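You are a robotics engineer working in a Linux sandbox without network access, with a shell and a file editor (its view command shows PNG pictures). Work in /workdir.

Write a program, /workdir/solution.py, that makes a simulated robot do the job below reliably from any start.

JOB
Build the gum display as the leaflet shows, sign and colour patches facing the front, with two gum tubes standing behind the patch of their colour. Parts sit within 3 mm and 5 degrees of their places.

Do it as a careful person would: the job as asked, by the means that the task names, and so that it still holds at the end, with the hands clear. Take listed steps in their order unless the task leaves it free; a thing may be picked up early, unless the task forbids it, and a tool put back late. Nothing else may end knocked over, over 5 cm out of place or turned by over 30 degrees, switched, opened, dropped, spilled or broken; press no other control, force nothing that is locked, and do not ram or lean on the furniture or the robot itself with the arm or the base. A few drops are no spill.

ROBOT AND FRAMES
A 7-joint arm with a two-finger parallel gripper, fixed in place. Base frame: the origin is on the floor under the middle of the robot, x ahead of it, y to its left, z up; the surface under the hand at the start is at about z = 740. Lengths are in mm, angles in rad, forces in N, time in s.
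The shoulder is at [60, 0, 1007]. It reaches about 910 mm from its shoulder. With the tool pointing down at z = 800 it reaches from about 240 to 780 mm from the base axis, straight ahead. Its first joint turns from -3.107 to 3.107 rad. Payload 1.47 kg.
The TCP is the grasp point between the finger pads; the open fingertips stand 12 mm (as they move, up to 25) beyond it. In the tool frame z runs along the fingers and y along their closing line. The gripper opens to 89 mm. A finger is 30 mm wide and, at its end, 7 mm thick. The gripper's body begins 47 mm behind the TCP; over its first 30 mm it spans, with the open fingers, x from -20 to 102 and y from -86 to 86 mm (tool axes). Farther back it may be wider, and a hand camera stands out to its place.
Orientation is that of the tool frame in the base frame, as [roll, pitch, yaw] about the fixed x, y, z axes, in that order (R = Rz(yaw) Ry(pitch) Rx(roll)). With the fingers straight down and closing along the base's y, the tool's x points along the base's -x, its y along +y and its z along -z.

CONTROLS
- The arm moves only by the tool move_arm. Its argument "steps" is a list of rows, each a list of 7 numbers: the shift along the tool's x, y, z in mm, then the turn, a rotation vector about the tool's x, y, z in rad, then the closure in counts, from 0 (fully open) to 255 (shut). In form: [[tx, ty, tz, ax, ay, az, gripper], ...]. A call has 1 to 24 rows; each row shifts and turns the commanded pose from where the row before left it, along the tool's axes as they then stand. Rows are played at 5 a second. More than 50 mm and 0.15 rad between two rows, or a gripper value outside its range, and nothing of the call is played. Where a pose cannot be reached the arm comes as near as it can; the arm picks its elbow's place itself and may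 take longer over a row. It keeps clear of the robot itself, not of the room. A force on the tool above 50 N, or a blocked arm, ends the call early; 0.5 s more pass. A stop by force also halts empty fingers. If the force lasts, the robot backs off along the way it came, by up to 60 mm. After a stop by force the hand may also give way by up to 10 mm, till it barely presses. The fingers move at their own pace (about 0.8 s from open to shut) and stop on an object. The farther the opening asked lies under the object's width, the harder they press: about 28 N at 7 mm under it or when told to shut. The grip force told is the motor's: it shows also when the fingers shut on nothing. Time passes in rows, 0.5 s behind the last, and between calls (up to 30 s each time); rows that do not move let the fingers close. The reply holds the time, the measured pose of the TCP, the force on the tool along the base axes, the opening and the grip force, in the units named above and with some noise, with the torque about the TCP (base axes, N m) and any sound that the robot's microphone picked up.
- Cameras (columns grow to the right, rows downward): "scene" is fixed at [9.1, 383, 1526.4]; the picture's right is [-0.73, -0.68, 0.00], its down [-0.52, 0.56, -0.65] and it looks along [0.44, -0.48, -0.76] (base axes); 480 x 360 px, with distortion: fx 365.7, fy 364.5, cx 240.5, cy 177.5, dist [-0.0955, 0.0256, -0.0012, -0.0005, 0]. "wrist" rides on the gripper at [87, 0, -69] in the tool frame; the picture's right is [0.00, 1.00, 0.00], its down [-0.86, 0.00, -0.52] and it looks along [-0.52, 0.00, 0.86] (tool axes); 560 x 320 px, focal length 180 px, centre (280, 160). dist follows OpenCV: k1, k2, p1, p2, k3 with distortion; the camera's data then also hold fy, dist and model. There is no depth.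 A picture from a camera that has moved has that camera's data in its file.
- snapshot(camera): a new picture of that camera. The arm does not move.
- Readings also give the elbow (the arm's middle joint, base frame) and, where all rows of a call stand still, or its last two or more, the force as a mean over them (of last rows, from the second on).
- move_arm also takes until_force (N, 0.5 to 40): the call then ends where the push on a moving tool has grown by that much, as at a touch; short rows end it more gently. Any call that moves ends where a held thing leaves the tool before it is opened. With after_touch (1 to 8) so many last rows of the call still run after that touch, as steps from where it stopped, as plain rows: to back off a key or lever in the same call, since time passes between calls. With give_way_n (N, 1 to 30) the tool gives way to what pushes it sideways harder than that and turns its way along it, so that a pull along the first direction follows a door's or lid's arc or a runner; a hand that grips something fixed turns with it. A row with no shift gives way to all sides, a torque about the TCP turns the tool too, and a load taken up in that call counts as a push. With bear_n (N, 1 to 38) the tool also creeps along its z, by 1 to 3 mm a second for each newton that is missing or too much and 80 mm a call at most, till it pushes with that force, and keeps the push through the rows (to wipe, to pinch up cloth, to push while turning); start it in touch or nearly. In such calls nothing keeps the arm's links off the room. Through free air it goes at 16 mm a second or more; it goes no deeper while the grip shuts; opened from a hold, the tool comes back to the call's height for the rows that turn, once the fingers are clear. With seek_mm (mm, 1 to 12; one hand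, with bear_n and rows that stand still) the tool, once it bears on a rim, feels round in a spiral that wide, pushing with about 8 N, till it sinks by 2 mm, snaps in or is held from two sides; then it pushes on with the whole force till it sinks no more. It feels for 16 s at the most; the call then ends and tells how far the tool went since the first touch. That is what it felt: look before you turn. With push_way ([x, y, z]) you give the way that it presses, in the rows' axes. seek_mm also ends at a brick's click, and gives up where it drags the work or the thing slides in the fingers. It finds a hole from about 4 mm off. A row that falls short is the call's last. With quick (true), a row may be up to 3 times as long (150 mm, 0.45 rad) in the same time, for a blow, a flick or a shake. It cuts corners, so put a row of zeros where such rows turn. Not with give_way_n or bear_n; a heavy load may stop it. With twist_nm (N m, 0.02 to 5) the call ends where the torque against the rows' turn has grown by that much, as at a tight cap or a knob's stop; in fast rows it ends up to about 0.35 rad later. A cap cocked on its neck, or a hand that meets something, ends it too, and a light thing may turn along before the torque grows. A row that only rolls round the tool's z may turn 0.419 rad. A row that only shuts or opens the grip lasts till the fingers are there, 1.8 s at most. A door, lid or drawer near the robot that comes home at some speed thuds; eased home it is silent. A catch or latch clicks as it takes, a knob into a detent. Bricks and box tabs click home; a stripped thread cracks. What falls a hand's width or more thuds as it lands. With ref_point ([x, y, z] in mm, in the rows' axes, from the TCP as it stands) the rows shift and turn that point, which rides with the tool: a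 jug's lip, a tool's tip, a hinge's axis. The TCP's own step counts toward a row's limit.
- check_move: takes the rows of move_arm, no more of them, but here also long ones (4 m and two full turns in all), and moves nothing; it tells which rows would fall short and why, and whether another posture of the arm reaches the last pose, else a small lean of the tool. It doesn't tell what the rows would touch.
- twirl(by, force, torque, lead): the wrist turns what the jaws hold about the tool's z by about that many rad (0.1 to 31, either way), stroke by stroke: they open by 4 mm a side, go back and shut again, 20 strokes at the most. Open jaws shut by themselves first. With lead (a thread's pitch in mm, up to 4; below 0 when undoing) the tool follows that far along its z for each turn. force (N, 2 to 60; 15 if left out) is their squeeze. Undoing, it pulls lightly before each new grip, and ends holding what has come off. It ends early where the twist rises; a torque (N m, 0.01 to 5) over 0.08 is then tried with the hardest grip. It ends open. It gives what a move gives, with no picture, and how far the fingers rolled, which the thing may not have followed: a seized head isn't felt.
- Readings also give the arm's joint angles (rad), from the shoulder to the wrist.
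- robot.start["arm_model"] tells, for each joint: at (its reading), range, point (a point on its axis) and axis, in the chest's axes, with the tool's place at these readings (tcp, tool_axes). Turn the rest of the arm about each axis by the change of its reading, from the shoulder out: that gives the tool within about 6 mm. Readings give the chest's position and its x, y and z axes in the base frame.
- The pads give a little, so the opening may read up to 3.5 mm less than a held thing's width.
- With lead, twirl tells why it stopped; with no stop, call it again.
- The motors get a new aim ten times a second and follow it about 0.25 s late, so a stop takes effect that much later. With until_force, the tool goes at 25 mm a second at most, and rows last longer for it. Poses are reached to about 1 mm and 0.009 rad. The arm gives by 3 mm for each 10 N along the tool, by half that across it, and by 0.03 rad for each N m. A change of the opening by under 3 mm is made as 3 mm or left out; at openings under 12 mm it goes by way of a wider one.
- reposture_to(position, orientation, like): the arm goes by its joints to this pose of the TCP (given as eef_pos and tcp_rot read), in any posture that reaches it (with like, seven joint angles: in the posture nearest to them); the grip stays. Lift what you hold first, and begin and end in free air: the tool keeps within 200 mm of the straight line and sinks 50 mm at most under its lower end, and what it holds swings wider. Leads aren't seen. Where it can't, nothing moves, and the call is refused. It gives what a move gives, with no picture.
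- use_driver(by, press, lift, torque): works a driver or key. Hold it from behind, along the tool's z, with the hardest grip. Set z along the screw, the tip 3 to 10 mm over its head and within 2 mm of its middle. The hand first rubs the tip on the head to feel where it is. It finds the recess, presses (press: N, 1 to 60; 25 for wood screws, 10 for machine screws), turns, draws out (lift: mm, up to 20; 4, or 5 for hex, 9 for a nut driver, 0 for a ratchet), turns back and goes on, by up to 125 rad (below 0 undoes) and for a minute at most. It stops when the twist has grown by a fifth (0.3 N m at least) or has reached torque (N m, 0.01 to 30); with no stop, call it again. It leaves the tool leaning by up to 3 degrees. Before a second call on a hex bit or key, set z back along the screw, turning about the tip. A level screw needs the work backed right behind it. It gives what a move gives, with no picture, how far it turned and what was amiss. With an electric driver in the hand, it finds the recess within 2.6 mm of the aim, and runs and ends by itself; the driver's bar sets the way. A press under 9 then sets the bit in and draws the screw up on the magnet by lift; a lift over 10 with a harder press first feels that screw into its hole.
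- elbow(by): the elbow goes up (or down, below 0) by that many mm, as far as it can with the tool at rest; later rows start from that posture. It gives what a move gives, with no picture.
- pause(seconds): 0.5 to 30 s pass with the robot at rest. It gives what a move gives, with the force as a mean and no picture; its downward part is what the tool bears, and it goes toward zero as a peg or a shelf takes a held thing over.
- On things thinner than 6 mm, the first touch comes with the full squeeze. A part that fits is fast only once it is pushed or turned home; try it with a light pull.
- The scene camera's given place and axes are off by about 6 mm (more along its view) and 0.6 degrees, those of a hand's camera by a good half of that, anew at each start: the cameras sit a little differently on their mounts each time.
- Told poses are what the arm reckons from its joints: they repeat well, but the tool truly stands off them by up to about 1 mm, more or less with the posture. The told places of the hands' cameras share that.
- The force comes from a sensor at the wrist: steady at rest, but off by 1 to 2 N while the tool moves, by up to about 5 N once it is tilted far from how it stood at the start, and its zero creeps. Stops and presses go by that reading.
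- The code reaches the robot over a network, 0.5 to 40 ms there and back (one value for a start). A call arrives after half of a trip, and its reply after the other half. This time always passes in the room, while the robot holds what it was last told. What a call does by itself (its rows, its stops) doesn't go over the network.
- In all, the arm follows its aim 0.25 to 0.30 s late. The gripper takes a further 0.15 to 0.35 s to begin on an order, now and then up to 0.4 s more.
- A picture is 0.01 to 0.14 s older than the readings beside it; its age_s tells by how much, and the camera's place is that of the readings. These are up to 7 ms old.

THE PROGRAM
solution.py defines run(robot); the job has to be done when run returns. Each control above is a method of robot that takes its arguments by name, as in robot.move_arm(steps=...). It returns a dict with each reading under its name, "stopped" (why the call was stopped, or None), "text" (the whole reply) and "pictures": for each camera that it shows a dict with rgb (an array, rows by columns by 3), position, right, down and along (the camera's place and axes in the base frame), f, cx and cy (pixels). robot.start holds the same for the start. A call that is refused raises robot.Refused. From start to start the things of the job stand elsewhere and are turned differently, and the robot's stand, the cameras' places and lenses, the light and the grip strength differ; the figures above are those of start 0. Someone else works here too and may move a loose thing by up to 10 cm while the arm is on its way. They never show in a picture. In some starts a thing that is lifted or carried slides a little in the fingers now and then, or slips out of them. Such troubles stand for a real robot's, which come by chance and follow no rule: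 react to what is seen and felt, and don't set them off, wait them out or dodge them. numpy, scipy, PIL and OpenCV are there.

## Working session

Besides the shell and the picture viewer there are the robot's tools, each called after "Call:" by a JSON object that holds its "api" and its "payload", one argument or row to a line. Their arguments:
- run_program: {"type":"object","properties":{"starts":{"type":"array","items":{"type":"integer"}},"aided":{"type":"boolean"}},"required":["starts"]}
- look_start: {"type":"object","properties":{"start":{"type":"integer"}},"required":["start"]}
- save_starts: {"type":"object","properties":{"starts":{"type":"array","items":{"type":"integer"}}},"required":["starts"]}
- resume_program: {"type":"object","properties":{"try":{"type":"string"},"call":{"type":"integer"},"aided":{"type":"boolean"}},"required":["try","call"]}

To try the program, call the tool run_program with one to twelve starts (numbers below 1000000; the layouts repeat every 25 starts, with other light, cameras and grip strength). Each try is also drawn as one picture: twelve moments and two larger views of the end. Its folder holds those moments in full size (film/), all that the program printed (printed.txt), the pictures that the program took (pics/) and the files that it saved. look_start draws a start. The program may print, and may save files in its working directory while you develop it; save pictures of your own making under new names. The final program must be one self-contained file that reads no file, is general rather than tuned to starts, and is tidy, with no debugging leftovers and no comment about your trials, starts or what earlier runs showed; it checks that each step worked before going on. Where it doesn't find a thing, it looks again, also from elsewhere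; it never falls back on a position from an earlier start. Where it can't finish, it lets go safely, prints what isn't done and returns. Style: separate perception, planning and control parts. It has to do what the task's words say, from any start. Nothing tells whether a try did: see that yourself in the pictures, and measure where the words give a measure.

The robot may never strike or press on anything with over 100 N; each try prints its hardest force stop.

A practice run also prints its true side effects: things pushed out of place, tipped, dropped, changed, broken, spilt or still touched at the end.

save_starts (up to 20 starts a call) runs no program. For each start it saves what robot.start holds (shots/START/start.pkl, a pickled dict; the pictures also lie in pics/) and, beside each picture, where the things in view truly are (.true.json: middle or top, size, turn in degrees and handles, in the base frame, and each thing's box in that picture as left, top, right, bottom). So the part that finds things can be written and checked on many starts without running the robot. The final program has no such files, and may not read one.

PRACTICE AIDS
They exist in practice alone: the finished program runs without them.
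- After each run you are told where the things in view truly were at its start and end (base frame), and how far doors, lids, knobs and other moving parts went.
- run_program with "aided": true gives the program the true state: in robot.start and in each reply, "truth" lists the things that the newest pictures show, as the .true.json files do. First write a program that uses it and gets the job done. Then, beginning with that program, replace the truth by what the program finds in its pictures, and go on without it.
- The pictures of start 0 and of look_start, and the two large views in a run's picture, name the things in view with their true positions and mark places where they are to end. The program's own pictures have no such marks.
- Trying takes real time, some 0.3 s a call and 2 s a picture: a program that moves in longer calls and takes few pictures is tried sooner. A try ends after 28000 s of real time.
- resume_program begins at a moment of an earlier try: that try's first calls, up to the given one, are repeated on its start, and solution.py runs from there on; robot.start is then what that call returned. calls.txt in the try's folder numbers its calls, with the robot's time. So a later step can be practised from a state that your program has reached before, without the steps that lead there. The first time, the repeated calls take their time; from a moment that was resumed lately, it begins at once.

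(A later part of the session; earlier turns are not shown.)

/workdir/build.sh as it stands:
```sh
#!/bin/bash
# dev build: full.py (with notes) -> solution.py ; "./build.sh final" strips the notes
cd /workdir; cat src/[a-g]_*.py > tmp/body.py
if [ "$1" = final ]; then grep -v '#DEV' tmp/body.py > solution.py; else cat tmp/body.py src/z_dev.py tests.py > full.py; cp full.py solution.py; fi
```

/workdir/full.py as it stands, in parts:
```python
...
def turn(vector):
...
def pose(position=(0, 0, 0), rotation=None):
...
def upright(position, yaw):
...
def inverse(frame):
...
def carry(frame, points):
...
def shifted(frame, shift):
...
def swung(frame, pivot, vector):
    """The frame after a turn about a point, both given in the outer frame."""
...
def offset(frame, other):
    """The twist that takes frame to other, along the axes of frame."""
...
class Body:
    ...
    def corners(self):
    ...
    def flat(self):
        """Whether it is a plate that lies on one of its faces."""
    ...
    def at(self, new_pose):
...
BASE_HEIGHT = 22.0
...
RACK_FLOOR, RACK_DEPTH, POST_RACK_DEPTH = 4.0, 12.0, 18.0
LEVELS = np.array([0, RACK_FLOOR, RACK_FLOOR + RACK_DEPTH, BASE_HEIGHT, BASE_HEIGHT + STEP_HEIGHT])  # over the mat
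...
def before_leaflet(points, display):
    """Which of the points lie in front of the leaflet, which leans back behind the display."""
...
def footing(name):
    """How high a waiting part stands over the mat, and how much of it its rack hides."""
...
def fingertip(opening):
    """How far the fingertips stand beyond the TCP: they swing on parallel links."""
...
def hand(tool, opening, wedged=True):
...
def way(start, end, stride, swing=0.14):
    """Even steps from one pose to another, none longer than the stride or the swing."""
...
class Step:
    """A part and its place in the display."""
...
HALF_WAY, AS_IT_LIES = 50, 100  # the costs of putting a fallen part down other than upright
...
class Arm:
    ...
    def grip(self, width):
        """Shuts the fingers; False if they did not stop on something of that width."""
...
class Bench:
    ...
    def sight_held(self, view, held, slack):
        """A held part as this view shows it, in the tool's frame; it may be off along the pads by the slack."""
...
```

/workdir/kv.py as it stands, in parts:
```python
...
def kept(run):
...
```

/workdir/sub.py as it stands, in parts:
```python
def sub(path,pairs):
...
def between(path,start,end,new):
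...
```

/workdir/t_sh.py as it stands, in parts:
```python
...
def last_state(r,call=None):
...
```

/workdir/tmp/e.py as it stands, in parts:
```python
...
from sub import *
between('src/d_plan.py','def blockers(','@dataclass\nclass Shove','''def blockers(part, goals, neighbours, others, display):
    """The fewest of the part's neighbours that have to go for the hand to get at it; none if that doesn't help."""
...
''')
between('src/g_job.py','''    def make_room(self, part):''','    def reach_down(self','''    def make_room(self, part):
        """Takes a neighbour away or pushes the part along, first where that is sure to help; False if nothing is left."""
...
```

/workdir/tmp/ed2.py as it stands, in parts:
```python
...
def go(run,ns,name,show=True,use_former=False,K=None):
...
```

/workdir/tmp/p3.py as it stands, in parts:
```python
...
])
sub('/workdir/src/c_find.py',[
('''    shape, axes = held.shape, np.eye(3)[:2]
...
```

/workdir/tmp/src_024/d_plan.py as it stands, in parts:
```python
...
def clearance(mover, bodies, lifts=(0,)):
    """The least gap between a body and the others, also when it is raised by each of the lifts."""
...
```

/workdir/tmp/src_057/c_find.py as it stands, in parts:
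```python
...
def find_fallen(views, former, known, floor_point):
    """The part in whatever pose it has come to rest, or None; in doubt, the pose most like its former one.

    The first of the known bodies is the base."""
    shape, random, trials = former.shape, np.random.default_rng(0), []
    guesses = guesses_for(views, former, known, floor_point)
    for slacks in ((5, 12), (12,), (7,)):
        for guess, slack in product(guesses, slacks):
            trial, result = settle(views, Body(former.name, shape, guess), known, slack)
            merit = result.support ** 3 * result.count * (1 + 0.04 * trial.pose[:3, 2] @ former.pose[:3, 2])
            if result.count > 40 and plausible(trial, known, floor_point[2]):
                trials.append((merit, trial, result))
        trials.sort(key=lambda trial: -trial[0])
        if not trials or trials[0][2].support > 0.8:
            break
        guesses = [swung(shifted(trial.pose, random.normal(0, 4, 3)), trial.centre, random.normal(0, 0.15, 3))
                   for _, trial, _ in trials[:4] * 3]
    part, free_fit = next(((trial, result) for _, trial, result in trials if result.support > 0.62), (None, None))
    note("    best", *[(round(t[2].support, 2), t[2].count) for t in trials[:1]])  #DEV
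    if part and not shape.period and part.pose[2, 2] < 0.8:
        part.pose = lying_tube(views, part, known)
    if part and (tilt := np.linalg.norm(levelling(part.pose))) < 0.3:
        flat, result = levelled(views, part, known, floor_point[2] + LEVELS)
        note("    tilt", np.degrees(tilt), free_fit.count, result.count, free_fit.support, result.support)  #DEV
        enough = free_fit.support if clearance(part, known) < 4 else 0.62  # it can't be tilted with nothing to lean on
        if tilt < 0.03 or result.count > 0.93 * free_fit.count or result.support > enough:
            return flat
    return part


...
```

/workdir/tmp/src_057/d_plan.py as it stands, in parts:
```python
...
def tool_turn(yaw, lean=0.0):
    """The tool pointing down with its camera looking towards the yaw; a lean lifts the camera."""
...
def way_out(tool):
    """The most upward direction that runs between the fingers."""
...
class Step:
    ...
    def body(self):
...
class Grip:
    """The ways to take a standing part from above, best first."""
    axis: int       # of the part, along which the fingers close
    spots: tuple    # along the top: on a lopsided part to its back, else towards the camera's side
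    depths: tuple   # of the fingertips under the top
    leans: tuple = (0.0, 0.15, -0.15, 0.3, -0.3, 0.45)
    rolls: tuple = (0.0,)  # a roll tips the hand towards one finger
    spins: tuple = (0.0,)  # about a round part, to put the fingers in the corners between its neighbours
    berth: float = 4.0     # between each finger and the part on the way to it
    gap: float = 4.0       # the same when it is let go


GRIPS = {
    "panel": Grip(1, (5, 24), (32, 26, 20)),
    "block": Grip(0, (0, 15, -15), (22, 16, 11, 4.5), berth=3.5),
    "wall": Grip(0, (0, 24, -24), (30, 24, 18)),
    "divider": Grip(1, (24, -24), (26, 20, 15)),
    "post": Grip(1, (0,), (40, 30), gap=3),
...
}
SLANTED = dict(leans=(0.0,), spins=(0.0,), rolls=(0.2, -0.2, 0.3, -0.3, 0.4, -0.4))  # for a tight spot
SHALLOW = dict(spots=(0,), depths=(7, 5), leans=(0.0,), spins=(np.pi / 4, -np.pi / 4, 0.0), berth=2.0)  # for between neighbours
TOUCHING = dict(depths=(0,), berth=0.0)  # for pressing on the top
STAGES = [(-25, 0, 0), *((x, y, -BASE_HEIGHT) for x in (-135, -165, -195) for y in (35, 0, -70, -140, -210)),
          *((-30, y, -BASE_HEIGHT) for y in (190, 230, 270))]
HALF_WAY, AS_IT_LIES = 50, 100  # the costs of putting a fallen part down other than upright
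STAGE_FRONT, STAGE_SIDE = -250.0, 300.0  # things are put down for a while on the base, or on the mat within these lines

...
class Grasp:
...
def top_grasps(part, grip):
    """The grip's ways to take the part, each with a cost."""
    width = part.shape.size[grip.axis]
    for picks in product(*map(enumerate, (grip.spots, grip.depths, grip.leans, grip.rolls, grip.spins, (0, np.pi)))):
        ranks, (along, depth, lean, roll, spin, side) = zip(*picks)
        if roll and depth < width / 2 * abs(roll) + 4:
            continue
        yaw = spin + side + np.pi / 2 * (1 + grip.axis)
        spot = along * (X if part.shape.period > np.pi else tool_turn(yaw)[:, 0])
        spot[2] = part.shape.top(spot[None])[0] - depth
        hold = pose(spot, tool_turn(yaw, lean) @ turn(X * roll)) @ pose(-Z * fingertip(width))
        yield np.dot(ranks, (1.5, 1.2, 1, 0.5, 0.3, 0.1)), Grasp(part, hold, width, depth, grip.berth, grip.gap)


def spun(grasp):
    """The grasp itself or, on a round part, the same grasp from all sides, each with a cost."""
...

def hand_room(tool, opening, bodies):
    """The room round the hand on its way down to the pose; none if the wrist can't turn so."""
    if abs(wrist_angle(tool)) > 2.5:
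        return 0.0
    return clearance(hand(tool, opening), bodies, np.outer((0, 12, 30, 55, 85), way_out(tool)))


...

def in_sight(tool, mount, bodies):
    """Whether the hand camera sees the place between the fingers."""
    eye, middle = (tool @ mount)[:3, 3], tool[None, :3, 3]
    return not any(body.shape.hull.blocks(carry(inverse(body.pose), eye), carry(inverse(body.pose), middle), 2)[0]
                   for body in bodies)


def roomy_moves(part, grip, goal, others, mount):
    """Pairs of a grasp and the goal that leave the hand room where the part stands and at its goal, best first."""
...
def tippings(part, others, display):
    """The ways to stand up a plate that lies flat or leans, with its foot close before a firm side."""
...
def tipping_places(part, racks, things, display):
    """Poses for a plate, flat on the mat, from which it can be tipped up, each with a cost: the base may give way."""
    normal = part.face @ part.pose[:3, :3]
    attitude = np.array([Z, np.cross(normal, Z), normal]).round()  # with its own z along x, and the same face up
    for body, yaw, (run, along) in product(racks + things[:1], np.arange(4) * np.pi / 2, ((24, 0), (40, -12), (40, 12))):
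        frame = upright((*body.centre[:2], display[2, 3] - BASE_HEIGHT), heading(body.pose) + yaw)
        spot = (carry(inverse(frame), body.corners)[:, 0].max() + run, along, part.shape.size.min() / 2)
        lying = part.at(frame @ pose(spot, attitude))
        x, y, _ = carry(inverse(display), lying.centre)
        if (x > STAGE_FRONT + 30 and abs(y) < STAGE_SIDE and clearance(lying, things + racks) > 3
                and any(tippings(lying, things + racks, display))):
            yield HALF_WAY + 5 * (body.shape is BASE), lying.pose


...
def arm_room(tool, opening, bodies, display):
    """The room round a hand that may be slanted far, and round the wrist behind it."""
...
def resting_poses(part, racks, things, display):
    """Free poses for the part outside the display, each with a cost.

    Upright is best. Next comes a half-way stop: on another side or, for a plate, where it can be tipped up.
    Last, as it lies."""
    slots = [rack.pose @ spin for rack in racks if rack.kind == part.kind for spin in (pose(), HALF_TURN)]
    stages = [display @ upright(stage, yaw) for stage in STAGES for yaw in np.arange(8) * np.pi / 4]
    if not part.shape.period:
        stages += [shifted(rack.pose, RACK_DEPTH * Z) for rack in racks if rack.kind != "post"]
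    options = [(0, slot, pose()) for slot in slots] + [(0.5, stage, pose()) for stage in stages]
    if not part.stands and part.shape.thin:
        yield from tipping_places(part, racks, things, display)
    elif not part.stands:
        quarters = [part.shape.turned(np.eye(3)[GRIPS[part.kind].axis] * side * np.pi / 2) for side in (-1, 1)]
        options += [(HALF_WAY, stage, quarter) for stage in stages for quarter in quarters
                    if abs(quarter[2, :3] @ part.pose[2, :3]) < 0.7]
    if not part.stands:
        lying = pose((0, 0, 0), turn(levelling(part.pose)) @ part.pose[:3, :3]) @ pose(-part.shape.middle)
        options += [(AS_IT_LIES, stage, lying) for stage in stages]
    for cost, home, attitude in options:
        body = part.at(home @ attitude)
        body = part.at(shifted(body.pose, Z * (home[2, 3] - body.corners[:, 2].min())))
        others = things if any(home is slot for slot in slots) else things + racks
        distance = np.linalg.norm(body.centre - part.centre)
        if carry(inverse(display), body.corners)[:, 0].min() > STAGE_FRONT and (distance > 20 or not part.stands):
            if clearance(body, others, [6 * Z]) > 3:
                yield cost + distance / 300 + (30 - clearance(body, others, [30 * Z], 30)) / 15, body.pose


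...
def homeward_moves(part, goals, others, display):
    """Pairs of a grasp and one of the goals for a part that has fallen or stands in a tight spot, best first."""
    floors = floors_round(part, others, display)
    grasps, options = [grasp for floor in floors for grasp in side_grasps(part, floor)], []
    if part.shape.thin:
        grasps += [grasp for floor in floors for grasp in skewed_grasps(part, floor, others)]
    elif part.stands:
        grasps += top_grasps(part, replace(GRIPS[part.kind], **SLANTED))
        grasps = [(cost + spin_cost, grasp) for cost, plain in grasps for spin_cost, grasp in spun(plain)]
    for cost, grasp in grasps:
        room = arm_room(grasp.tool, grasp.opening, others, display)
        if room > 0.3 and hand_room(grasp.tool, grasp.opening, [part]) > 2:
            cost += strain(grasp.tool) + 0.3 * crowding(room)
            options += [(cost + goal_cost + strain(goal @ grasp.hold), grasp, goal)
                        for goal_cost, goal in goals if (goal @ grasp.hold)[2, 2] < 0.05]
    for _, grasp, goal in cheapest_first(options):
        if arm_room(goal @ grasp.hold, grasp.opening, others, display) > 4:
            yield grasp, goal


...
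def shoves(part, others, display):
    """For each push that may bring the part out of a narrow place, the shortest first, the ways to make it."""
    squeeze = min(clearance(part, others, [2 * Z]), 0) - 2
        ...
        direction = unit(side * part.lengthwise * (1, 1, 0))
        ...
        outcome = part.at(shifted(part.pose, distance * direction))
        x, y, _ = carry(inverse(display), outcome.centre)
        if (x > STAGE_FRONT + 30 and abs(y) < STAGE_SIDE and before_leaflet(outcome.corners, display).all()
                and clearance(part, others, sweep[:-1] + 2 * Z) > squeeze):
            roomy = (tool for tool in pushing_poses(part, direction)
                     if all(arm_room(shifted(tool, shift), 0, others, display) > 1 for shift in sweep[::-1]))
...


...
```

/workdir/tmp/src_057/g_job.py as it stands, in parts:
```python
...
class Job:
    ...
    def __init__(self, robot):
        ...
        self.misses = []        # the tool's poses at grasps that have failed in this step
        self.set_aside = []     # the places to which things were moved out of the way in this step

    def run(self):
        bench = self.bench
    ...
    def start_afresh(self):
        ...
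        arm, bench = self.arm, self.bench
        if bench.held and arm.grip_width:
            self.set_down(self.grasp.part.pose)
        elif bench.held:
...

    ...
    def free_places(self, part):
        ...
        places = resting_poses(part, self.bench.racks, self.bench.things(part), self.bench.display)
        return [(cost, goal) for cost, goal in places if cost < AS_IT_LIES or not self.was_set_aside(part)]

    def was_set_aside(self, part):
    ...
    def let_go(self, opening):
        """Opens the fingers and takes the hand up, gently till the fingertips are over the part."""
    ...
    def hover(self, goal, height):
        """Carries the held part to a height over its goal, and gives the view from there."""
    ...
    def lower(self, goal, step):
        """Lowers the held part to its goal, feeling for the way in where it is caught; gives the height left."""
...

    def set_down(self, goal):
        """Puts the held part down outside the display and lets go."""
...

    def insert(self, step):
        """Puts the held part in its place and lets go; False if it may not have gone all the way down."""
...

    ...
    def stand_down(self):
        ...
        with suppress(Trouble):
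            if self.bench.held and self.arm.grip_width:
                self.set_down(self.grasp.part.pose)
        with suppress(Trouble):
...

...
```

```bash
cd /workdir && export OMP_NUM_THREADS=1 OPENBLAS_NUM_THREADS=1 && python - <<'E'
from sub import *
sub('src/d_plan.py',[
('''    rolls: tuple = (0.0,)  # a roll tips the hand towards one finger
''',''),
('''SLANTED = dict(leans=(0.0,), spins=(0.0,), rolls=(0.2, -0.2, 0.3, -0.3, 0.4, -0.4))  # for a tight spot
''',''),
('''          *((-30, y, -BASE_HEIGHT) for y in (190, 230, 270))]''','''          *((-30, y, -BASE_HEIGHT) for y in (170, 210, 230, 270))]'''),
('''STAGE_FRONT, STAGE_SIDE = -250.0, 300.0  # things are put down for a while on the base, or on the mat within these lines''',
 '''MAT_FRONT, MAT_SIDE = -250.0, 324.0'''),
('''    for picks in product(*map(enumerate, (grip.spots, grip.depths, grip.leans, grip.rolls, grip.spins, (0, np.pi)))):
        ranks, (along, depth, lean, roll, spin, side) = zip(*picks)
        if roll and depth < width / 2 * abs(roll) + 4:
            continue
''','''    for picks in product(*map(enumerate, (grip.spots, grip.depths, grip.leans, grip.spins, (0, np.pi)))):
        ranks, (along, depth, lean, spin, side) = zip(*picks)
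'''),
('''        hold = pose(spot, tool_turn(yaw, lean) @ turn(X * roll)) @ pose(-Z * fingertip(width))
        yield np.dot(ranks, (1.5, 1.2, 1, 0.5, 0.3, 0.1)), Grasp(''','''        hold = pose(spot, tool_turn(yaw, lean)) @ pose(-Z * fingertip(width))
        yield np.dot(ranks, (1.5, 1.2, 1, 0.3, 0.1)), Grasp('''),
('''def hand_room(tool, opening, bodies):''','''def tilted_grasps(part):
    """Grasps from above that lean away from a neighbour, so that the closing fingers tilt the part onto an edge."""
    plain = [(cost + spin_cost, grasp)
             for cost, grasp in top_grasps(part, replace(GRIPS[part.kind], leans=(0.0,), spins=(0.0,)))
             for spin_cost, grasp in spun(grasp)]
    for (cost, grasp), roll in product(plain, (0.2, -0.2, 0.3, -0.3, 0.4, -0.4)):
        if grasp.depth > grasp.width / 2 * abs(roll) + 4:
            pivot = carry(grasp.tool, Z * (fingertip(grasp.width) - 0.3 * grasp.depth))
            tool = swung(grasp.tool, pivot, grasp.tool[:3, 0] * roll)
            tilted = part.at(tool @ inverse(grasp.hold))
            sag = part.corners[:, 2].min() - tilted.corners[:, 2].min()
            tilted.pose = shifted(tilted.pose, sag * way_out(tool))
            yield cost + abs(roll), Grasp(tilted, inverse(tilted.pose) @ tool, grasp.width, grasp.depth,
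                                          3 + grasp.depth / 2 * abs(roll), slouch=inverse(tilted.pose) @ grasp.part.pose)


def hand_room(tool, opening, bodies):'''),
('''def in_sight(tool, mount, bodies):''','''def on_mat(part, display):
    """Whether all of the part is over the mat: what lies beyond it is not known."""
    x, y, _ = carry(inverse(display), part.corners).T
    return x.min() > MAT_FRONT and np.abs(y).max() < MAT_SIDE and before_leaflet(part.corners, display).all()


def in_sight(tool, mount, bodies):'''),
('''        x, y, _ = carry(inverse(display), lying.centre)
        if (x > STAGE_FRONT + 30 and abs(y) < STAGE_SIDE and clearance(lying, things + racks) > 3
                and any(tippings(lying, things + racks, display))):
''','''        others = things + racks
        if on_mat(lying, display) and clearance(lying, others) > 3 and any(tippings(lying, others, display)):
'''),
('''        if carry(inverse(display), body.corners)[:, 0].min() > STAGE_FRONT and (distance > 20 or not part.stands):
            if clearance(body, others, [6 * Z]) > 3:
                yield cost + distance / 300 + (30 - clearance(body, others, [30 * Z], 30)) / 15, body.pose
''','''        if on_mat(body, display) and (distance > 20 or not part.stands) and clearance(body, others, [6 * Z]) > 3:
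            yield cost + distance / 300 + (30 - clearance(body, others, [30 * Z], 30)) / 15, body.pose
'''),
('''        grasps += top_grasps(part, replace(GRIPS[part.kind], **SLANTED))
        grasps = [(cost + spin_cost, grasp) for cost, plain in grasps for spin_cost, grasp in spun(plain)]
''','''        grasps = [(cost + spin_cost, grasp) for cost, plain in grasps for spin_cost, grasp in spun(plain)]
        grasps += tilted_grasps(part)
'''),
('''        x, y, _ = carry(inverse(display), outcome.centre)
        if (x > STAGE_FRONT + 30 and abs(y) < STAGE_SIDE and before_leaflet(outcome.corners, display).all()
                and clearance(part, others, sweep[:-1] + 2 * Z) > squeeze):
''','''        if on_mat(outcome, display) and clearance(part, others, sweep[:-1] + 2 * Z) > squeeze:
'''),
])
sub('src/c_find.py',[
('''        enough = free_fit.support if clearance(part, known) < 4 else 0.62  # it can't be tilted with nothing to lean on
''','''        rests = np.abs(floor_point[2] + LEVELS - flat.corners[:, 2].min()).min() < 0.5
        enough = 0.62 if rests and clearance(part, known) > 4 else free_fit.support  # to be tilted it has to lean
'''),
])
E
./build.sh; cat > t_b.py <<'E'
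from t_sh import *
built,loose,racks,D=last_state('runs/058_start316',137)
part0=[b for b in loose if b.kind=='block'][0]
things=built+[b for b in loose if b is not part0]; others=things+racks
for x,y,a in [(-59.5,227,3.4),(-63,225,0),(-66,225,0),(-60,210,-3.5),(-55,240,3),(-50,215,-2),(-45,229,3),(-12,229,2),(-5,240,-2),(3.6,233,1.6),(4,210,0),(2,224.6,1.5)]:
    part=part0.at(D@upright((x,y,-22),np.radians(a))); t=time.time()
    direct=len(roomy_moves(part,GRIPS['block'],D@pose((24,0,0)),others,kept('runs/058_start316')[144]['mount']))
    goals=list(resting_poses(part,racks,things,D))
    M=list(islice(homeward_moves(part,goals,others,D),1))
    print((x,y,a),'direct',direct,[(g.hold[:3,3].round(1),(g.tool[:3,2]@D[:3,:3]).round(2),g.depth,round(g.berth,1),round(arm_room(g.tool,g.opening,others,D),1),round(hand_room(g.tool,g.opening,[part]),1),(offset(D,G)*[1,1,1,57,57,57]).round()) for g,G in M],'%.1fs'%(time.time()-t))
E
python t_b.py
```

```text
(-59.5, 227, 3.4) direct 0 [(array([-0., -0., 30.]), array([-0.39, -0.02, -0.92]), 16, 6.2, np.float64(1.5), np.float64(3.1), array([-25.,   0.,   0.,   0.,   0.,  90.]))] 4.6s
(-63, 225, 0) direct 0 [] 3.9s
(-66, 225, 0) direct 0 [] 4.1s
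(-60, 210, -3.5) direct 0 [(array([-0. , 15. , 31.2]), array([-0.29,  0.02, -0.96]), 16, 5.4, np.float64(0.5), np.float64(3.0), array([-25.,   0.,   0.,  -0.,  -0., -90.]))] 4.7s
(-55, 240, 3) direct 0 [(array([ 0. , 85.8, 44.9]), array([ 0.03, -0.5 , -0.87]), 30, 5.0, np.float64(0.5), np.float64(5.0), array([-30., 230., -22.,   0.,   0.,   0.]))] 3.9s
(-50, 215, -2) direct 0 [(array([-0. ,  0. , 32.6]), array([-0.2 ,  0.01, -0.98]), 16, 4.6, np.float64(3.2), np.float64(2.7), array([-25.,   0.,   0.,   0.,   0.,  90.]))] 4.3s
(-45, 229, 3) direct 2 [(array([-0. , -0. , 32.6]), array([-0.2 , -0.01, -0.98]), 16, 4.6, np.float64(5.5), np.float64(2.7), array([-25.,   0.,   0.,   0.,   0.,  90.]))] 3.8s
(-12, 229, 2) direct 22 [(array([ 0. , -0. , 46.6]), array([-0.,  0., -1.]), 30, 5.0, np.float64(2.7), np.float64(5.0), array([-25.,   0.,   0.,   0.,   0.,  90.]))] 3.6s
(-5, 240, -2) direct 0 [(array([ 0. , 85.2, 31.2]), array([-0.02, -0.71, -0.71]), 30, 5.0, np.float64(3.6), np.float64(5.0), array([-30., 230., -22.,   0.,   0.,   0.]))] 3.4s
(3.6, 233, 1.6) direct 0 [(array([  0. , -77.5,  49.6]), array([-0.01,  0.26, -0.97]), 30, 5.0, np.float64(5.1), np.float64(5.0), array([-30., 230., -22.,   0.,   0.,   0.]))] 3.5s
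(4, 210, 0) direct 0 [(array([  0. , -68. ,  30.1]), array([-0.,  0., -1.]), 30, 5.0, np.float64(7.1), np.float64(5.0), array([-25.,   0.,   0.,   0.,   0.,  90.]))] 3.6s
(2, 224.6, 1.5) direct 0 [(array([ 0. , 77.5, 49.6]), array([ 0.01, -0.26, -0.97]), 30, 5.0, np.float64(4.9), np.float64(5.0), array([-30., 230., -22.,   0.,   0.,   0.]))] 3.4s
```

```bash
cd /workdir && export OMP_NUM_THREADS=1 OPENBLAS_NUM_THREADS=1 && cat > t_b2.py <<'E'
from t_sh import *
built,loose,racks,D=last_state('runs/058_start316',137)
part0=[b for b in loose if b.kind=='block'][0]
things=built+[b for b in loose if b is not part0]; others=things+racks
for b in others:
    if b.kind=='sign': print(b.name,carry(inverse(D),b.corners).min(0),carry(inverse(D),b.corners).max(0))
for x,y,a in [(-63,225,0),(-59.5,227,3.4)]:
    part=part0.at(D@upright((x,y,-22),np.radians(a)))
    for c,g in tilted_grasps(part):
        v=g.tool[:3,2]@D[:3,:3]
        if v[0]<0 and abs(g.hold[1,3])<1 and g.hold[1,0]>0:
            h=hand(g.tool,g.opening)
            near=carry(inverse(D)@g.tool,[(0,s*g.opening/2,fingertip(g.opening)) for s in (-1,1)])
            print(v.round(2),g.depth,round(arm_room(g.tool,g.opening,others,D),1),round(hand_room(g.tool,g.opening,[part]),1),[(b.name,round(float(clearance(h,[b])),1)) for b in others if clearance(h,[b])<6],(near[:,2]+22).round(1),round(h.corners[:,2].min()-D[2,3]+22,1))
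E
python t_b2.py
```

```text
header sign [-102.13   97.01  -17.91] [-98.81 307.04  54.15]
rack of a sign [-119.16   79.99  -22.  ] [-81.79 324.04  -6.  ]
[-0.2   0.   -0.98] 22 -7.7 2.3 [('header sign', -7.7), ('rack of a sign', -0.4)] [12.1  2.5] 1.1
[-0.3   0.   -0.96] 22 0.0 2.8 [('header sign', -4.6), ('rack of a sign', 1.2)] [15.3  0.3] -1.8
[-0.39  0.   -0.92] 22 0.0 3.0 [('header sign', 1.2), ('rack of a sign', 4.4)] [18.6 -2. ] -4.7
[-0.2   0.   -0.98] 16 -8.2 2.7 [('header sign', -8.2), ('rack of a sign', 3.3)] [17.8  8.4] 7.0
[-0.3   0.   -0.96] 16 -2.5 3.0 [('header sign', -2.5)] [20.7  6.2] 4.2
[-0.39  0.   -0.92] 16 -0.7 3.1 [('header sign', 3.2)] [23.6  4. ] 1.3
[-0.2   0.   -0.98] 11 -6.4 2.7 [('header sign', -6.4), ('rack of a sign', 5.6)] [22.6 13.4] 12.0
[-0.3   0.   -0.96] 11 -0.7 2.7 [('header sign', -0.7)] [25.2 11.2] 9.1
[-0.2  -0.01 -0.98] 22 -6.3 2.3 [('header sign', -6.3), ('rack of a sign', 0.4)] [12.1  2.5] 1.1
[-0.3  -0.02 -0.96] 22 0.0 2.8 [('header sign', -1.8), ('rack of a sign', 1.9)] [15.3  0.3] -1.8
[-0.39 -0.02 -0.92] 22 0.0 3.0 [('header sign', 3.7), ('rack of a sign', 3.5)] [18.6 -2. ] -4.7
[-0.2  -0.01 -0.98] 16 -5.3 2.7 [('header sign', -5.3), ('rack of a sign', 1.5)] [17.8  8.4] 7.0
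[-0.3  -0.02 -0.96] 16 0.1 3.0 [('header sign', 0.1), ('rack of a sign', 3.8)] [20.7  6.2] 4.2
[-0.39 -0.02 -0.92] 16 1.5 3.1 [('header sign', 5.5), ('rack of a sign', 5.7)] [23.6  4. ] 1.3
[-0.2  -0.01 -0.98] 11 -3.7 2.7 [('header sign', -3.7)] [22.6 13.4] 12.0
[-0.3  -0.02 -0.96] 11 1.9 2.7 [('header sign', 1.9)] [25.2 11.2] 9.1
```

```bash
cd /workdir && export OMP_NUM_THREADS=1 OPENBLAS_NUM_THREADS=1 && python - <<'E'
from sub import *
sub('src/d_plan.py',[
('''product(plain, (0.2, -0.2, 0.3, -0.3, 0.4, -0.4)):''','''product(plain, np.outer((0.2, 0.3, 0.36, 0.42), (1, -1)).flat):'''),
('''                                          3 + grasp.depth / 2 * abs(roll), slouch''','''                                          2.7 + grasp.depth / 2 * abs(roll), slouch'''),
])
E
./build.sh; sed -i 's/for x,y,a in \[.*\]:/for x,y,a in [(-59.5,227,3.4),(-60.2,221.5,0),(-59.7,209,2.7),(-61,227,3.4),(-61,235,-3),(-63,225,0),(-63,210,0),(-63,235,0),(-60,210,-3.5),(-55,240,3),(-47,214,-2.7)]:/' t_b.py; python t_b.py
```

```text
(-59.5, 227, 3.4) direct 0 [(array([-0. ,  0. , 30.5]), array([-0.35, -0.02, -0.94]), 16, np.float64(5.6), np.float64(3.7), np.float64(2.8), array([-25.,   0.,   0.,   0.,   0.,  90.]))] 5.1s
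(-60.2, 221.5, 0) direct 0 [(array([ 0. ,  0. , 31.2]), array([-0.3 ,  0.  , -0.96]), 16, np.float64(5.1), np.float64(0.7), np.float64(2.5), array([-25.,   0.,   0.,   0.,   0.,  90.]))] 4.6s
(-59.7, 209, 2.7) direct 0 [(array([-0. ,  0. , 31.2]), array([-0.3 , -0.01, -0.96]), 16, np.float64(5.1), np.float64(0.5), np.float64(2.5), array([-25.,   0.,   0.,   0.,   0.,  90.]))] 5.3s
(-61, 227, 3.4) direct 0 [(array([ 0. ,  0. , 30.5]), array([-0.35, -0.02, -0.94]), 16, np.float64(5.6), np.float64(2.2), np.float64(2.8), array([-25.,   0.,   0.,   0.,   0.,  90.]))] 4.6s
(-61, 235, -3) direct 0 [(array([ 0. ,  0. , 30.5]), array([-0.35,  0.02, -0.94]), 16, np.float64(5.6), np.float64(2.4), np.float64(2.8), array([-25.,   0.,   0.,   0.,   0.,  90.]))] 4.5s
(-63, 225, 0) direct 0 [(array([ 0. ,  0. , 30.5]), array([-0.35,  0.  , -0.94]), 16, np.float64(5.6), np.float64(1.2), np.float64(2.8), array([-25.,   0.,   0.,   0.,   0.,  90.]))] 4.6s
(-63, 210, 0) direct 0 [(array([ 0. , 15. , 30.5]), array([-0.35,  0.  , -0.94]), 16, np.float64(5.6), np.float64(1.2), np.float64(2.8), array([-25.,   0.,   0.,  -0.,  -0., -90.]))] 5.2s
(-63, 235, 0) direct 0 [(array([ 0. ,  0. , 30.5]), array([-0.35,  0.  , -0.94]), 16, np.float64(5.6), np.float64(1.2), np.float64(2.8), array([-25.,   0.,   0.,   0.,   0.,  90.]))] 4.2s
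(-60, 210, -3.5) direct 0 [(array([-0. , 15. , 31.2]), array([-0.29,  0.02, -0.96]), 16, np.float64(5.1), np.float64(0.9), np.float64(2.5), array([-25.,   0.,   0.,  -0.,  -0., -90.]))] 4.9s
(-55, 240, 3) direct 0 [(array([ 0. , 85.8, 44.9]), array([ 0.03, -0.5 , -0.87]), 30, 5.0, np.float64(0.5), np.float64(5.0), array([-30., 230., -22.,   0.,   0.,   0.]))] 4.0s
(-47, 214, -2.7) direct 0 [(array([ 0. ,  0. , 32.6]), array([-0.2 ,  0.01, -0.98]), 16, np.float64(4.3), np.float64(3.1), np.float64(2.7), array([-25.,   0.,   0.,   0.,   0.,  90.]))] 4.7s
```

```bash
cd /workdir && export OMP_NUM_THREADS=1 OPENBLAS_NUM_THREADS=1 && python - <<'E'
from sub import *
between('src/g_job.py','    def set_down(self, goal):','    def insert(self, step):','''    def bring_down(self, goal):
        """Brings the held part to rest at a goal outside the display; False if something is in the way."""
        part = self.bench.held.at(goal)
        if abs(part.corners[:, 2].min() - self.bench.mat - RACK_FLOOR) < 2:
            step = Step(part.name, (0, 0, 0), footing(part.name)[1], slot=True)
        else:
            step = Step(part.name, (0, 0, 0), 3, play=3, shortfall=20 if part.kind == "tube" else 10)
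        for _ in range(3 if step.slot else 1):
            view = self.hover(goal, step.entry + 10)
            self.bench.held = self.bench.sight_held(view, self.bench.held, 0.01 if self.slide else 0.2)
            if self.lower(goal, step) < step.shortfall:
                return True
        return False

    def set_down(self, goal=None):
        """Puts the held part down at the goal or, failing that, where it was taken from, and lets go."""
        if goal is None or not self.bring_down(goal):
            self.blocked += [goal] * (goal is not None)
            self.bring_down(self.grasp.part.pose)
        self.let_go(self.grasp.opening)

''')
sub('src/g_job.py',[
('''        self.set_aside = []     # the places to which things were moved out of the way in this step
''','''        self.set_aside = []     # the places to which things were moved out of the way in this step
        self.blocked = []       # the poses at which a thing could not be put down
'''),
('''        if bench.held and arm.grip_width:
            self.set_down(self.grasp.part.pose)''','''        if bench.held and arm.grip_width:
            self.set_down()'''),
('''            if self.bench.held and self.arm.grip_width:
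                self.set_down(self.grasp.part.pose)''','''            if self.bench.held and self.arm.grip_width:
                self.set_down()'''),
('''        return [(cost, goal) for cost, goal in places if cost < AS_IT_LIES or not self.was_set_aside(part)]
''','''        return [(cost, goal) for cost, goal in places if (cost < AS_IT_LIES or not self.was_set_aside(part))
                and all(np.linalg.norm((goal - other)[:3, 3]) > 15 for other in self.blocked)]
'''),
])
E
./build.sh; echo "TESTS = []" > tests.py; cat tests.py; ./build.sh
```

```text
TESTS = []
```

Call:
{"api": "run_program", "payload": {
  "starts": [316,320,9,6,8,104],
  "aided": true
}}

```text
start 316: the program ran to its end; ended at 2014 s after 1291 calls; force stops 0; side effects: none; picture: runs/059_start316/film.png
truly, at the start (base frame, mm): side panel middle [482.0, -335.0, 802.0], turned -90.0 degrees; side panel middle [482.0, -449.0, 802.0], turned -90.0 degrees; step block middle [435.0, 82.0, 763.0], turned 93.0 degrees; low wall middle [280.0, 57.0, 776.0], turned -90.0 degrees; medium wall middle [356.0, 57.0, 785.0], turned -90.0 degrees; tall wall middle [318.0, 57.0, 790.0], turned -90.0 degrees; lane divider middle [482.0, -297.0, 777.0], turned -90.0 degrees; lane divider middle [482.0, -373.0, 777.0], turned -90.0 degrees; lane divider middle [482.0, -411.0, 777.0], turned -90.0 degrees; sign post middle [540.0, 125.0, 820.0], turned -90.0 degrees; sign post middle [540.0, 45.0, 820.0], turned -90.0 degrees; header sign middle [394.0, 57.0, 789.0], turned -90.0 degrees; teal gum tube middle [358.0, -298.0, 787.0], turned -55.0 degrees; teal gum tube middle [290.0, -366.0, 787.0], turned -106.0 degrees; orange gum tube middle [358.0, -434.0, 787.0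], turned -21.0 degrees; orange gum tube middle [298.0, -216.0, 787.0], turned 124.0 degrees
truly, at the end (base frame, mm): side panel middle [495.0, -240.0, 806.0], turned -90.0 degrees; side panel middle [495.0, -50.0, 806.0], turned -90.0 degrees; step block middle [519.0, -144.0, 785.0], turned 90.0 degrees; low wall middle [446.0, -145.0, 794.0], turned -90.0 degrees; medium wall middle [494.0, -145.0, 803.0], turned -90.0 degrees; tall wall middle [542.0, -145.0, 808.0], turned -90.0 degrees; lane divider middle [494.0, -97.0, 825.0], turned -90.0 degrees; lane divider middle [494.0, -144.0, 825.0], turned -90.0 degrees; lane divider middle [494.0, -192.0, 825.0], turned -90.0 degrees; sign post middle [571.0, -70.0, 824.0], turned -90.0 degrees; sign post middle [571.0, -220.0, 824.0], turned -91.0 degrees; header sign middle [571.0, -145.0, 898.0], turned -90.0 degrees; teal gum tube middle [518.0, -73.0, 837.0], turned 28.0 degrees; teal gum tube middle [470.0, -74.0, 809.0], turned -54.0 degrees; orange gum tube middle [471.0, -121.0, 809.0], turned 72.0 degrees; orange gum tube middle [519.0, -121.0, 837.0], turned -158.0 degrees
step block: it had to be moved before it could be taken the right way
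step block: room had to be made round it
header sign: it had to be moved before it could be taken the right way
header sign: it had to be moved before it could be taken the right way
header sign: it had to be moved before it could be taken the right way
header sign: it had to be moved before it could be taken the right way
orange gum tube: it slipped out of the fingers
The display is built and stocked.

start 320: the program ran to its end; ended at 1068 s after 659 calls; force stops 0; side effects: none; picture: runs/059_start320/film.png
truly, at the start (base frame, mm): side panel middle [613.0, 210.0, 802.0], turned -45.0 degrees; side panel middle [694.0, 130.0, 802.0], turned -45.0 degrees; step block middle [303.0, 492.0, 763.0], turned -45.0 degrees; low wall middle [193.0, 344.0, 776.0], turned -45.0 degrees; medium wall middle [247.0, 398.0, 785.0], turned -45.0 degrees; tall wall middle [220.0, 371.0, 790.0], turned -45.0 degrees; lane divider middle [586.0, 237.0, 777.0], turned -45.0 degrees; lane divider middle [640.0, 183.0, 777.0], turned -45.0 degrees; lane divider middle [667.0, 156.0, 777.0], turned -45.0 degrees; sign post middle [329.0, 576.0, 820.0], turned -45.0 degrees; sign post middle [385.0, 520.0, 820.0], turned -45.0 degrees; header sign middle [274.0, 425.0, 789.0], turned -45.0 degrees; teal gum tube middle [499.0, 149.0, 787.0], turned -10.0 degrees; teal gum tube middle [499.0, 52.0, 787.0], turned -61.0 degrees; orange gum tube middle [595.0, 52.0, 787.0], turned 24.0 degrees; orange gum tube middle [405.0, 159.0, 787.0], turned 39.0 degrees
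truly, at the end (base frame, mm): side panel middle [555.0, 286.0, 806.0], turned -45.0 degrees; side panel middle [420.0, 421.0, 806.0], turned -45.0 degrees; step block middle [504.0, 371.0, 785.0], turned -45.0 degrees; low wall middle [453.0, 319.0, 794.0], turned -45.0 degrees; medium wall middle [487.0, 353.0, 803.0], turned -45.0 degrees; tall wall middle [521.0, 387.0, 808.0], turned -45.0 degrees; lane divider middle [454.0, 387.0, 825.0], turned -45.0 degrees; lane divider middle [487.0, 353.0, 825.0], turned -45.0 degrees; lane divider middle [521.0, 320.0, 825.0], turned -45.0 degrees; sign post middle [488.0, 460.0, 824.0], turned -45.0 degrees; sign post middle [595.0, 354.0, 824.0], turned -44.0 degrees; header sign middle [541.0, 407.0, 898.0], turned -45.0 degrees; teal gum tube middle [454.0, 420.0, 837.0], turned 33.0 degrees; teal gum tube middle [421.0, 386.0, 809.0], turned -22.0 degrees; orange gum tube middle [453.0, 353.0, 809.0], turned 98.0 degrees; orange gum tube middle [488.0, 387.0, 837.0], turned 106.0 degrees
The display is built and stocked.

start 9: the program ran to its end; ended at 1511 s after 680 calls; force stops 0; side effects: none; picture: runs/059_start9/film.png
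truly, at the start (base frame, mm): side panel middle [719.0, 104.0, 802.0], turned -45.0 degrees; side panel middle [800.0, 23.0, 802.0], turned -45.0 degrees; step block middle [409.0, 386.0, 763.0], turned -45.0 degrees; low wall middle [299.0, 238.0, 776.0], turned -45.0 degrees; medium wall middle [353.0, 292.0, 785.0], turned -45.0 degrees; tall wall middle [326.0, 265.0, 790.0], turned -45.0 degrees; lane divider middle [692.0, 131.0, 777.0], turned -45.0 degrees; lane divider middle [746.0, 77.0, 777.0], turned -45.0 degrees; lane divider middle [773.0, 50.0, 777.0], turned -45.0 degrees; sign post middle [435.0, 470.0, 820.0], turned -45.0 degrees; sign post middle [491.0, 414.0, 820.0], turned -45.0 degrees; header sign middle [380.0, 319.0, 789.0], turned -45.0 degrees; teal gum tube middle [605.0, 43.0, 787.0], turned -10.0 degrees; teal gum tube middle [605.0, -54.0, 787.0], turned -61.0 degrees; orange gum tube middle [701.0, -54.0, 787.0], turned 24.0 degrees; orange gum tube middle [491.0, 50.0, 787.0], turned -37.0 degrees
truly, at the end (base frame, mm): side panel middle [657.0, 177.0, 806.0], turned -45.0 degrees; side panel middle [521.0, 310.0, 806.0], turned -45.0 degrees; step block middle [606.0, 260.0, 785.0], turned -44.0 degrees; low wall middle [294.0, 232.0, 776.0], turned -45.0 degrees; medium wall middle [356.0, 294.0, 791.0], turned -44.0 degrees; tall wall middle [623.0, 277.0, 808.0], turned -45.0 degrees; lane divider middle [689.0, 128.0, 777.0], turned -44.0 degrees; lane divider middle [743.0, 74.0, 777.0], turned -44.0 degrees; lane divider middle [770.0, 48.0, 777.0], turned -44.0 degrees; sign post middle [422.0, 459.0, 820.0], turned -44.0 degrees; sign post middle [485.0, 409.0, 820.0], turned -45.0 degrees; header sign middle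 [372.0, 311.0, 789.0], turned -44.0 degrees; teal gum tube middle [602.0, 38.0, 787.0], turned -9.0 degrees; teal gum tube middle [603.0, -58.0, 787.0], turned -60.0 degrees; orange gum tube middle [700.0, -57.0, 787.0], turned 25.0 degrees; orange gum tube middle [488.0, 44.0, 787.0], turned -36.0 degrees
medium wall: it slipped out of the fingers
medium wall: the fingers did not close on it
medium wall: the fingers did not close on it
medium wall: the fingers did not close on it
medium wall: the fingers did not close on it
medium wall: the fingers did not close on it
medium wall: the fingers did not close on it
medium wall: the fingers did not close on it
medium wall: the fingers did not close on it
medium wall: the fingers did not close on it
medium wall: room had to be made round it
medium wall: the fingers did not close on it
medium wall: it slipped out of the fingers
medium wall: the fingers did not close on it
Stopped: the medium wall could not be put in place.
Not in place: medium wall, low wall, lane divider, lane divider, lane divider, sign post, sign post, header sign, teal gum tube, orange gum tube, purple gum tube, white gum tube, teal gum tube, orange gum tube, purple gum tube, white gum tube.

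start 6: the program ran to its end; ended at 1338 s after 859 calls; force stops 0; side effects: none; picture: runs/059_start6/film.png
truly, at the start (base frame, mm): side panel middle [613.0, 210.0, 802.0], turned -45.0 degrees; side panel middle [694.0, 130.0, 802.0], turned -45.0 degrees; step block middle [303.0, 492.0, 763.0], turned -45.0 degrees; low wall middle [193.0, 344.0, 776.0], turned -45.0 degrees; medium wall middle [247.0, 398.0, 785.0], turned -45.0 degrees; tall wall middle [220.0, 371.0, 790.0], turned -45.0 degrees; lane divider middle [586.0, 237.0, 777.0], turned -45.0 degrees; lane divider middle [640.0, 183.0, 777.0], turned -45.0 degrees; lane divider middle [667.0, 156.0, 777.0], turned -45.0 degrees; sign post middle [329.0, 576.0, 820.0], turned -45.0 degrees; sign post middle [385.0, 520.0, 820.0], turned -45.0 degrees; header sign middle [274.0, 425.0, 789.0], turned -45.0 degrees; teal gum tube middle [499.0, 149.0, 787.0], turned -10.0 degrees; teal gum tube middle [499.0, 52.0, 787.0], turned -61.0 degrees; orange gum tube middle [595.0, 52.0, 787.0], turned 24.0 degrees; orange gum tube middle [395.0, 159.0, 787.0], turned -1.0 degrees
truly, at the end (base frame, mm): side panel middle [555.0, 287.0, 806.0], turned -45.0 degrees; side panel middle [421.0, 421.0, 806.0], turned -45.0 degrees; step block middle [505.0, 371.0, 785.0], turned -45.0 degrees; low wall middle [454.0, 320.0, 794.0], turned -45.0 degrees; medium wall middle [488.0, 354.0, 803.0], turned -45.0 degrees; tall wall middle [522.0, 388.0, 808.0], turned -45.0 degrees; lane divider middle [455.0, 388.0, 825.0], turned -46.0 degrees; lane divider middle [488.0, 354.0, 825.0], turned -45.0 degrees; lane divider middle [522.0, 321.0, 825.0], turned -46.0 degrees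; sign post middle [488.0, 460.0, 824.0], turned -45.0 degrees; sign post middle [594.0, 354.0, 824.0], turned -45.0 degrees; header sign middle [542.0, 407.0, 898.0], turned -45.0 degrees; teal gum tube middle [454.0, 421.0, 837.0], turned 34.0 degrees; teal gum tube middle [421.0, 387.0, 809.0], turned -22.0 degrees; orange gum tube middle [488.0, 388.0, 837.0], turned 134.0 degrees; orange gum tube middle [453.0, 354.0, 809.0], turned -141.0 degrees
side panel: it slipped out of the fingers
orange gum tube: it slipped out of the fingers
orange gum tube: it had to be moved before it could be taken the right way
orange gum tube: it had to be moved before it could be taken the right way
white gum tube: it slipped out of the fingers
The display is built and stocked.

start 8: the program ran to its end; ended at 1231 s after 784 calls; force stops 0; side effects: none; picture: runs/059_start8/film.png
truly, at the start (base frame, mm): side panel middle [613.0, 281.0, 802.0], turned -45.0 degrees; side panel middle [694.0, 200.0, 802.0], turned -45.0 degrees; step block middle [303.0, 563.0, 763.0], turned -45.0 degrees; low wall middle [193.0, 415.0, 776.0], turned -45.0 degrees; medium wall middle [247.0, 469.0, 785.0], turned -45.0 degrees; tall wall middle [220.0, 442.0, 790.0], turned -45.0 degrees; lane divider middle [586.0, 308.0, 777.0], turned -45.0 degrees; lane divider middle [640.0, 254.0, 777.0], turned -45.0 degrees; lane divider middle [667.0, 227.0, 777.0], turned -45.0 degrees; sign post middle [329.0, 647.0, 820.0], turned -45.0 degrees; sign post middle [385.0, 591.0, 820.0], turned -45.0 degrees; header sign middle [274.0, 496.0, 789.0], turned -45.0 degrees; teal gum tube middle [499.0, 219.0, 787.0], turned -10.0 degrees; teal gum tube middle [499.0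, 123.0, 787.0], turned -61.0 degrees; orange gum tube middle [595.0, 123.0, 787.0], turned 24.0 degrees; orange gum tube middle [385.0, 216.0, 787.0], turned 87.0 degrees
truly, at the end (base frame, mm): side panel middle [555.0, 357.0, 806.0], turned -45.0 degrees; side panel middle [421.0, 491.0, 806.0], turned -45.0 degrees; step block middle [505.0, 441.0, 785.0], turned -45.0 degrees; low wall middle [454.0, 390.0, 794.0], turned -45.0 degrees; medium wall middle [488.0, 424.0, 803.0], turned -45.0 degrees; tall wall middle [522.0, 457.0, 808.0], turned -45.0 degrees; lane divider middle [454.0, 457.0, 825.0], turned -45.0 degrees; lane divider middle [488.0, 424.0, 825.0], turned -45.0 degrees; lane divider middle [522.0, 390.0, 825.0], turned -45.0 degrees; sign post middle [489.0, 531.0, 824.0], turned -44.0 degrees; sign post middle [595.0, 425.0, 824.0], turned -46.0 degrees; header sign middle [542.0, 478.0, 898.0], turned -45.0 degrees; teal gum tube middle [455.0, 490.0, 837.0], turned 54.0 degrees; teal gum tube middle [421.0, 456.0, 809.0], turned 162.0 degrees; orange gum tube middle [455.0, 423.0, 809.0], turned 90.0 degrees; orange gum tube middle [488.0, 458.0, 837.0], turned 146.0 degrees
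teal gum tube: it slipped out of the fingers
teal gum tube: it had to be moved before it could be taken the right way
The display is built and stocked.

start 104: the program ran to its end; ended at 1093 s after 695 calls; force stops 0; side effects: none; picture: runs/059_start104/film.png
truly, at the start (base frame, mm): side panel middle [613.0, 210.0, 802.0], turned -45.0 degrees; side panel middle [694.0, 130.0, 802.0], turned -45.0 degrees; step block middle [303.0, 472.0, 763.0], turned 132.0 degrees; low wall middle [193.0, 344.0, 776.0], turned -45.0 degrees; medium wall middle [247.0, 398.0, 785.0], turned -45.0 degrees; tall wall middle [220.0, 371.0, 790.0], turned -45.0 degrees; lane divider middle [586.0, 237.0, 777.0], turned -45.0 degrees; lane divider middle [640.0, 183.0, 777.0], turned -45.0 degrees; lane divider middle [667.0, 156.0, 777.0], turned -45.0 degrees; sign post middle [329.0, 576.0, 820.0], turned -45.0 degrees; sign post middle [385.0, 520.0, 820.0], turned -45.0 degrees; header sign middle [274.0, 425.0, 789.0], turned -45.0 degrees; teal gum tube middle [499.0, 149.0, 787.0], turned -10.0 degrees; teal gum tube middle [499.0, 52.0, 787.0], turned -61.0 degrees; orange gum tube middle [595.0, 52.0, 787.0], turned 24.0 degrees; orange gum tube middle [403.0, 149.0, 787.0], turned -95.0 degrees
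truly, at the end (base frame, mm): side panel middle [555.0, 286.0, 806.0], turned -45.0 degrees; side panel middle [421.0, 420.0, 806.0], turned -45.0 degrees; step block middle [505.0, 370.0, 785.0], turned -45.0 degrees; low wall middle [454.0, 319.0, 794.0], turned -45.0 degrees; medium wall middle [488.0, 353.0, 803.0], turned -45.0 degrees; tall wall middle [522.0, 387.0, 808.0], turned -45.0 degrees; lane divider middle [454.0, 386.0, 825.0], turned -45.0 degrees; lane divider middle [488.0, 353.0, 825.0], turned -45.0 degrees; lane divider middle [521.0, 319.0, 825.0], turned -45.0 degrees; sign post middle [488.0, 460.0, 824.0], turned -45.0 degrees; sign post middle [594.0, 354.0, 824.0], turned -45.0 degrees; header sign middle [542.0, 407.0, 898.0], turned -45.0 degrees; teal gum tube middle [454.0, 420.0, 837.0], turned 32.0 degrees; teal gum tube middle [421.0, 386.0, 809.0], turned -21.0 degrees; orange gum tube middle [454.0, 352.0, 809.0], turned 98.0 degrees; orange gum tube middle [488.0, 387.0, 837.0], turned -27.0 degrees
step block: it had to be moved before it could be taken the right way
white gum tube: it slipped out of the fingers
The display is built and stocked.
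```

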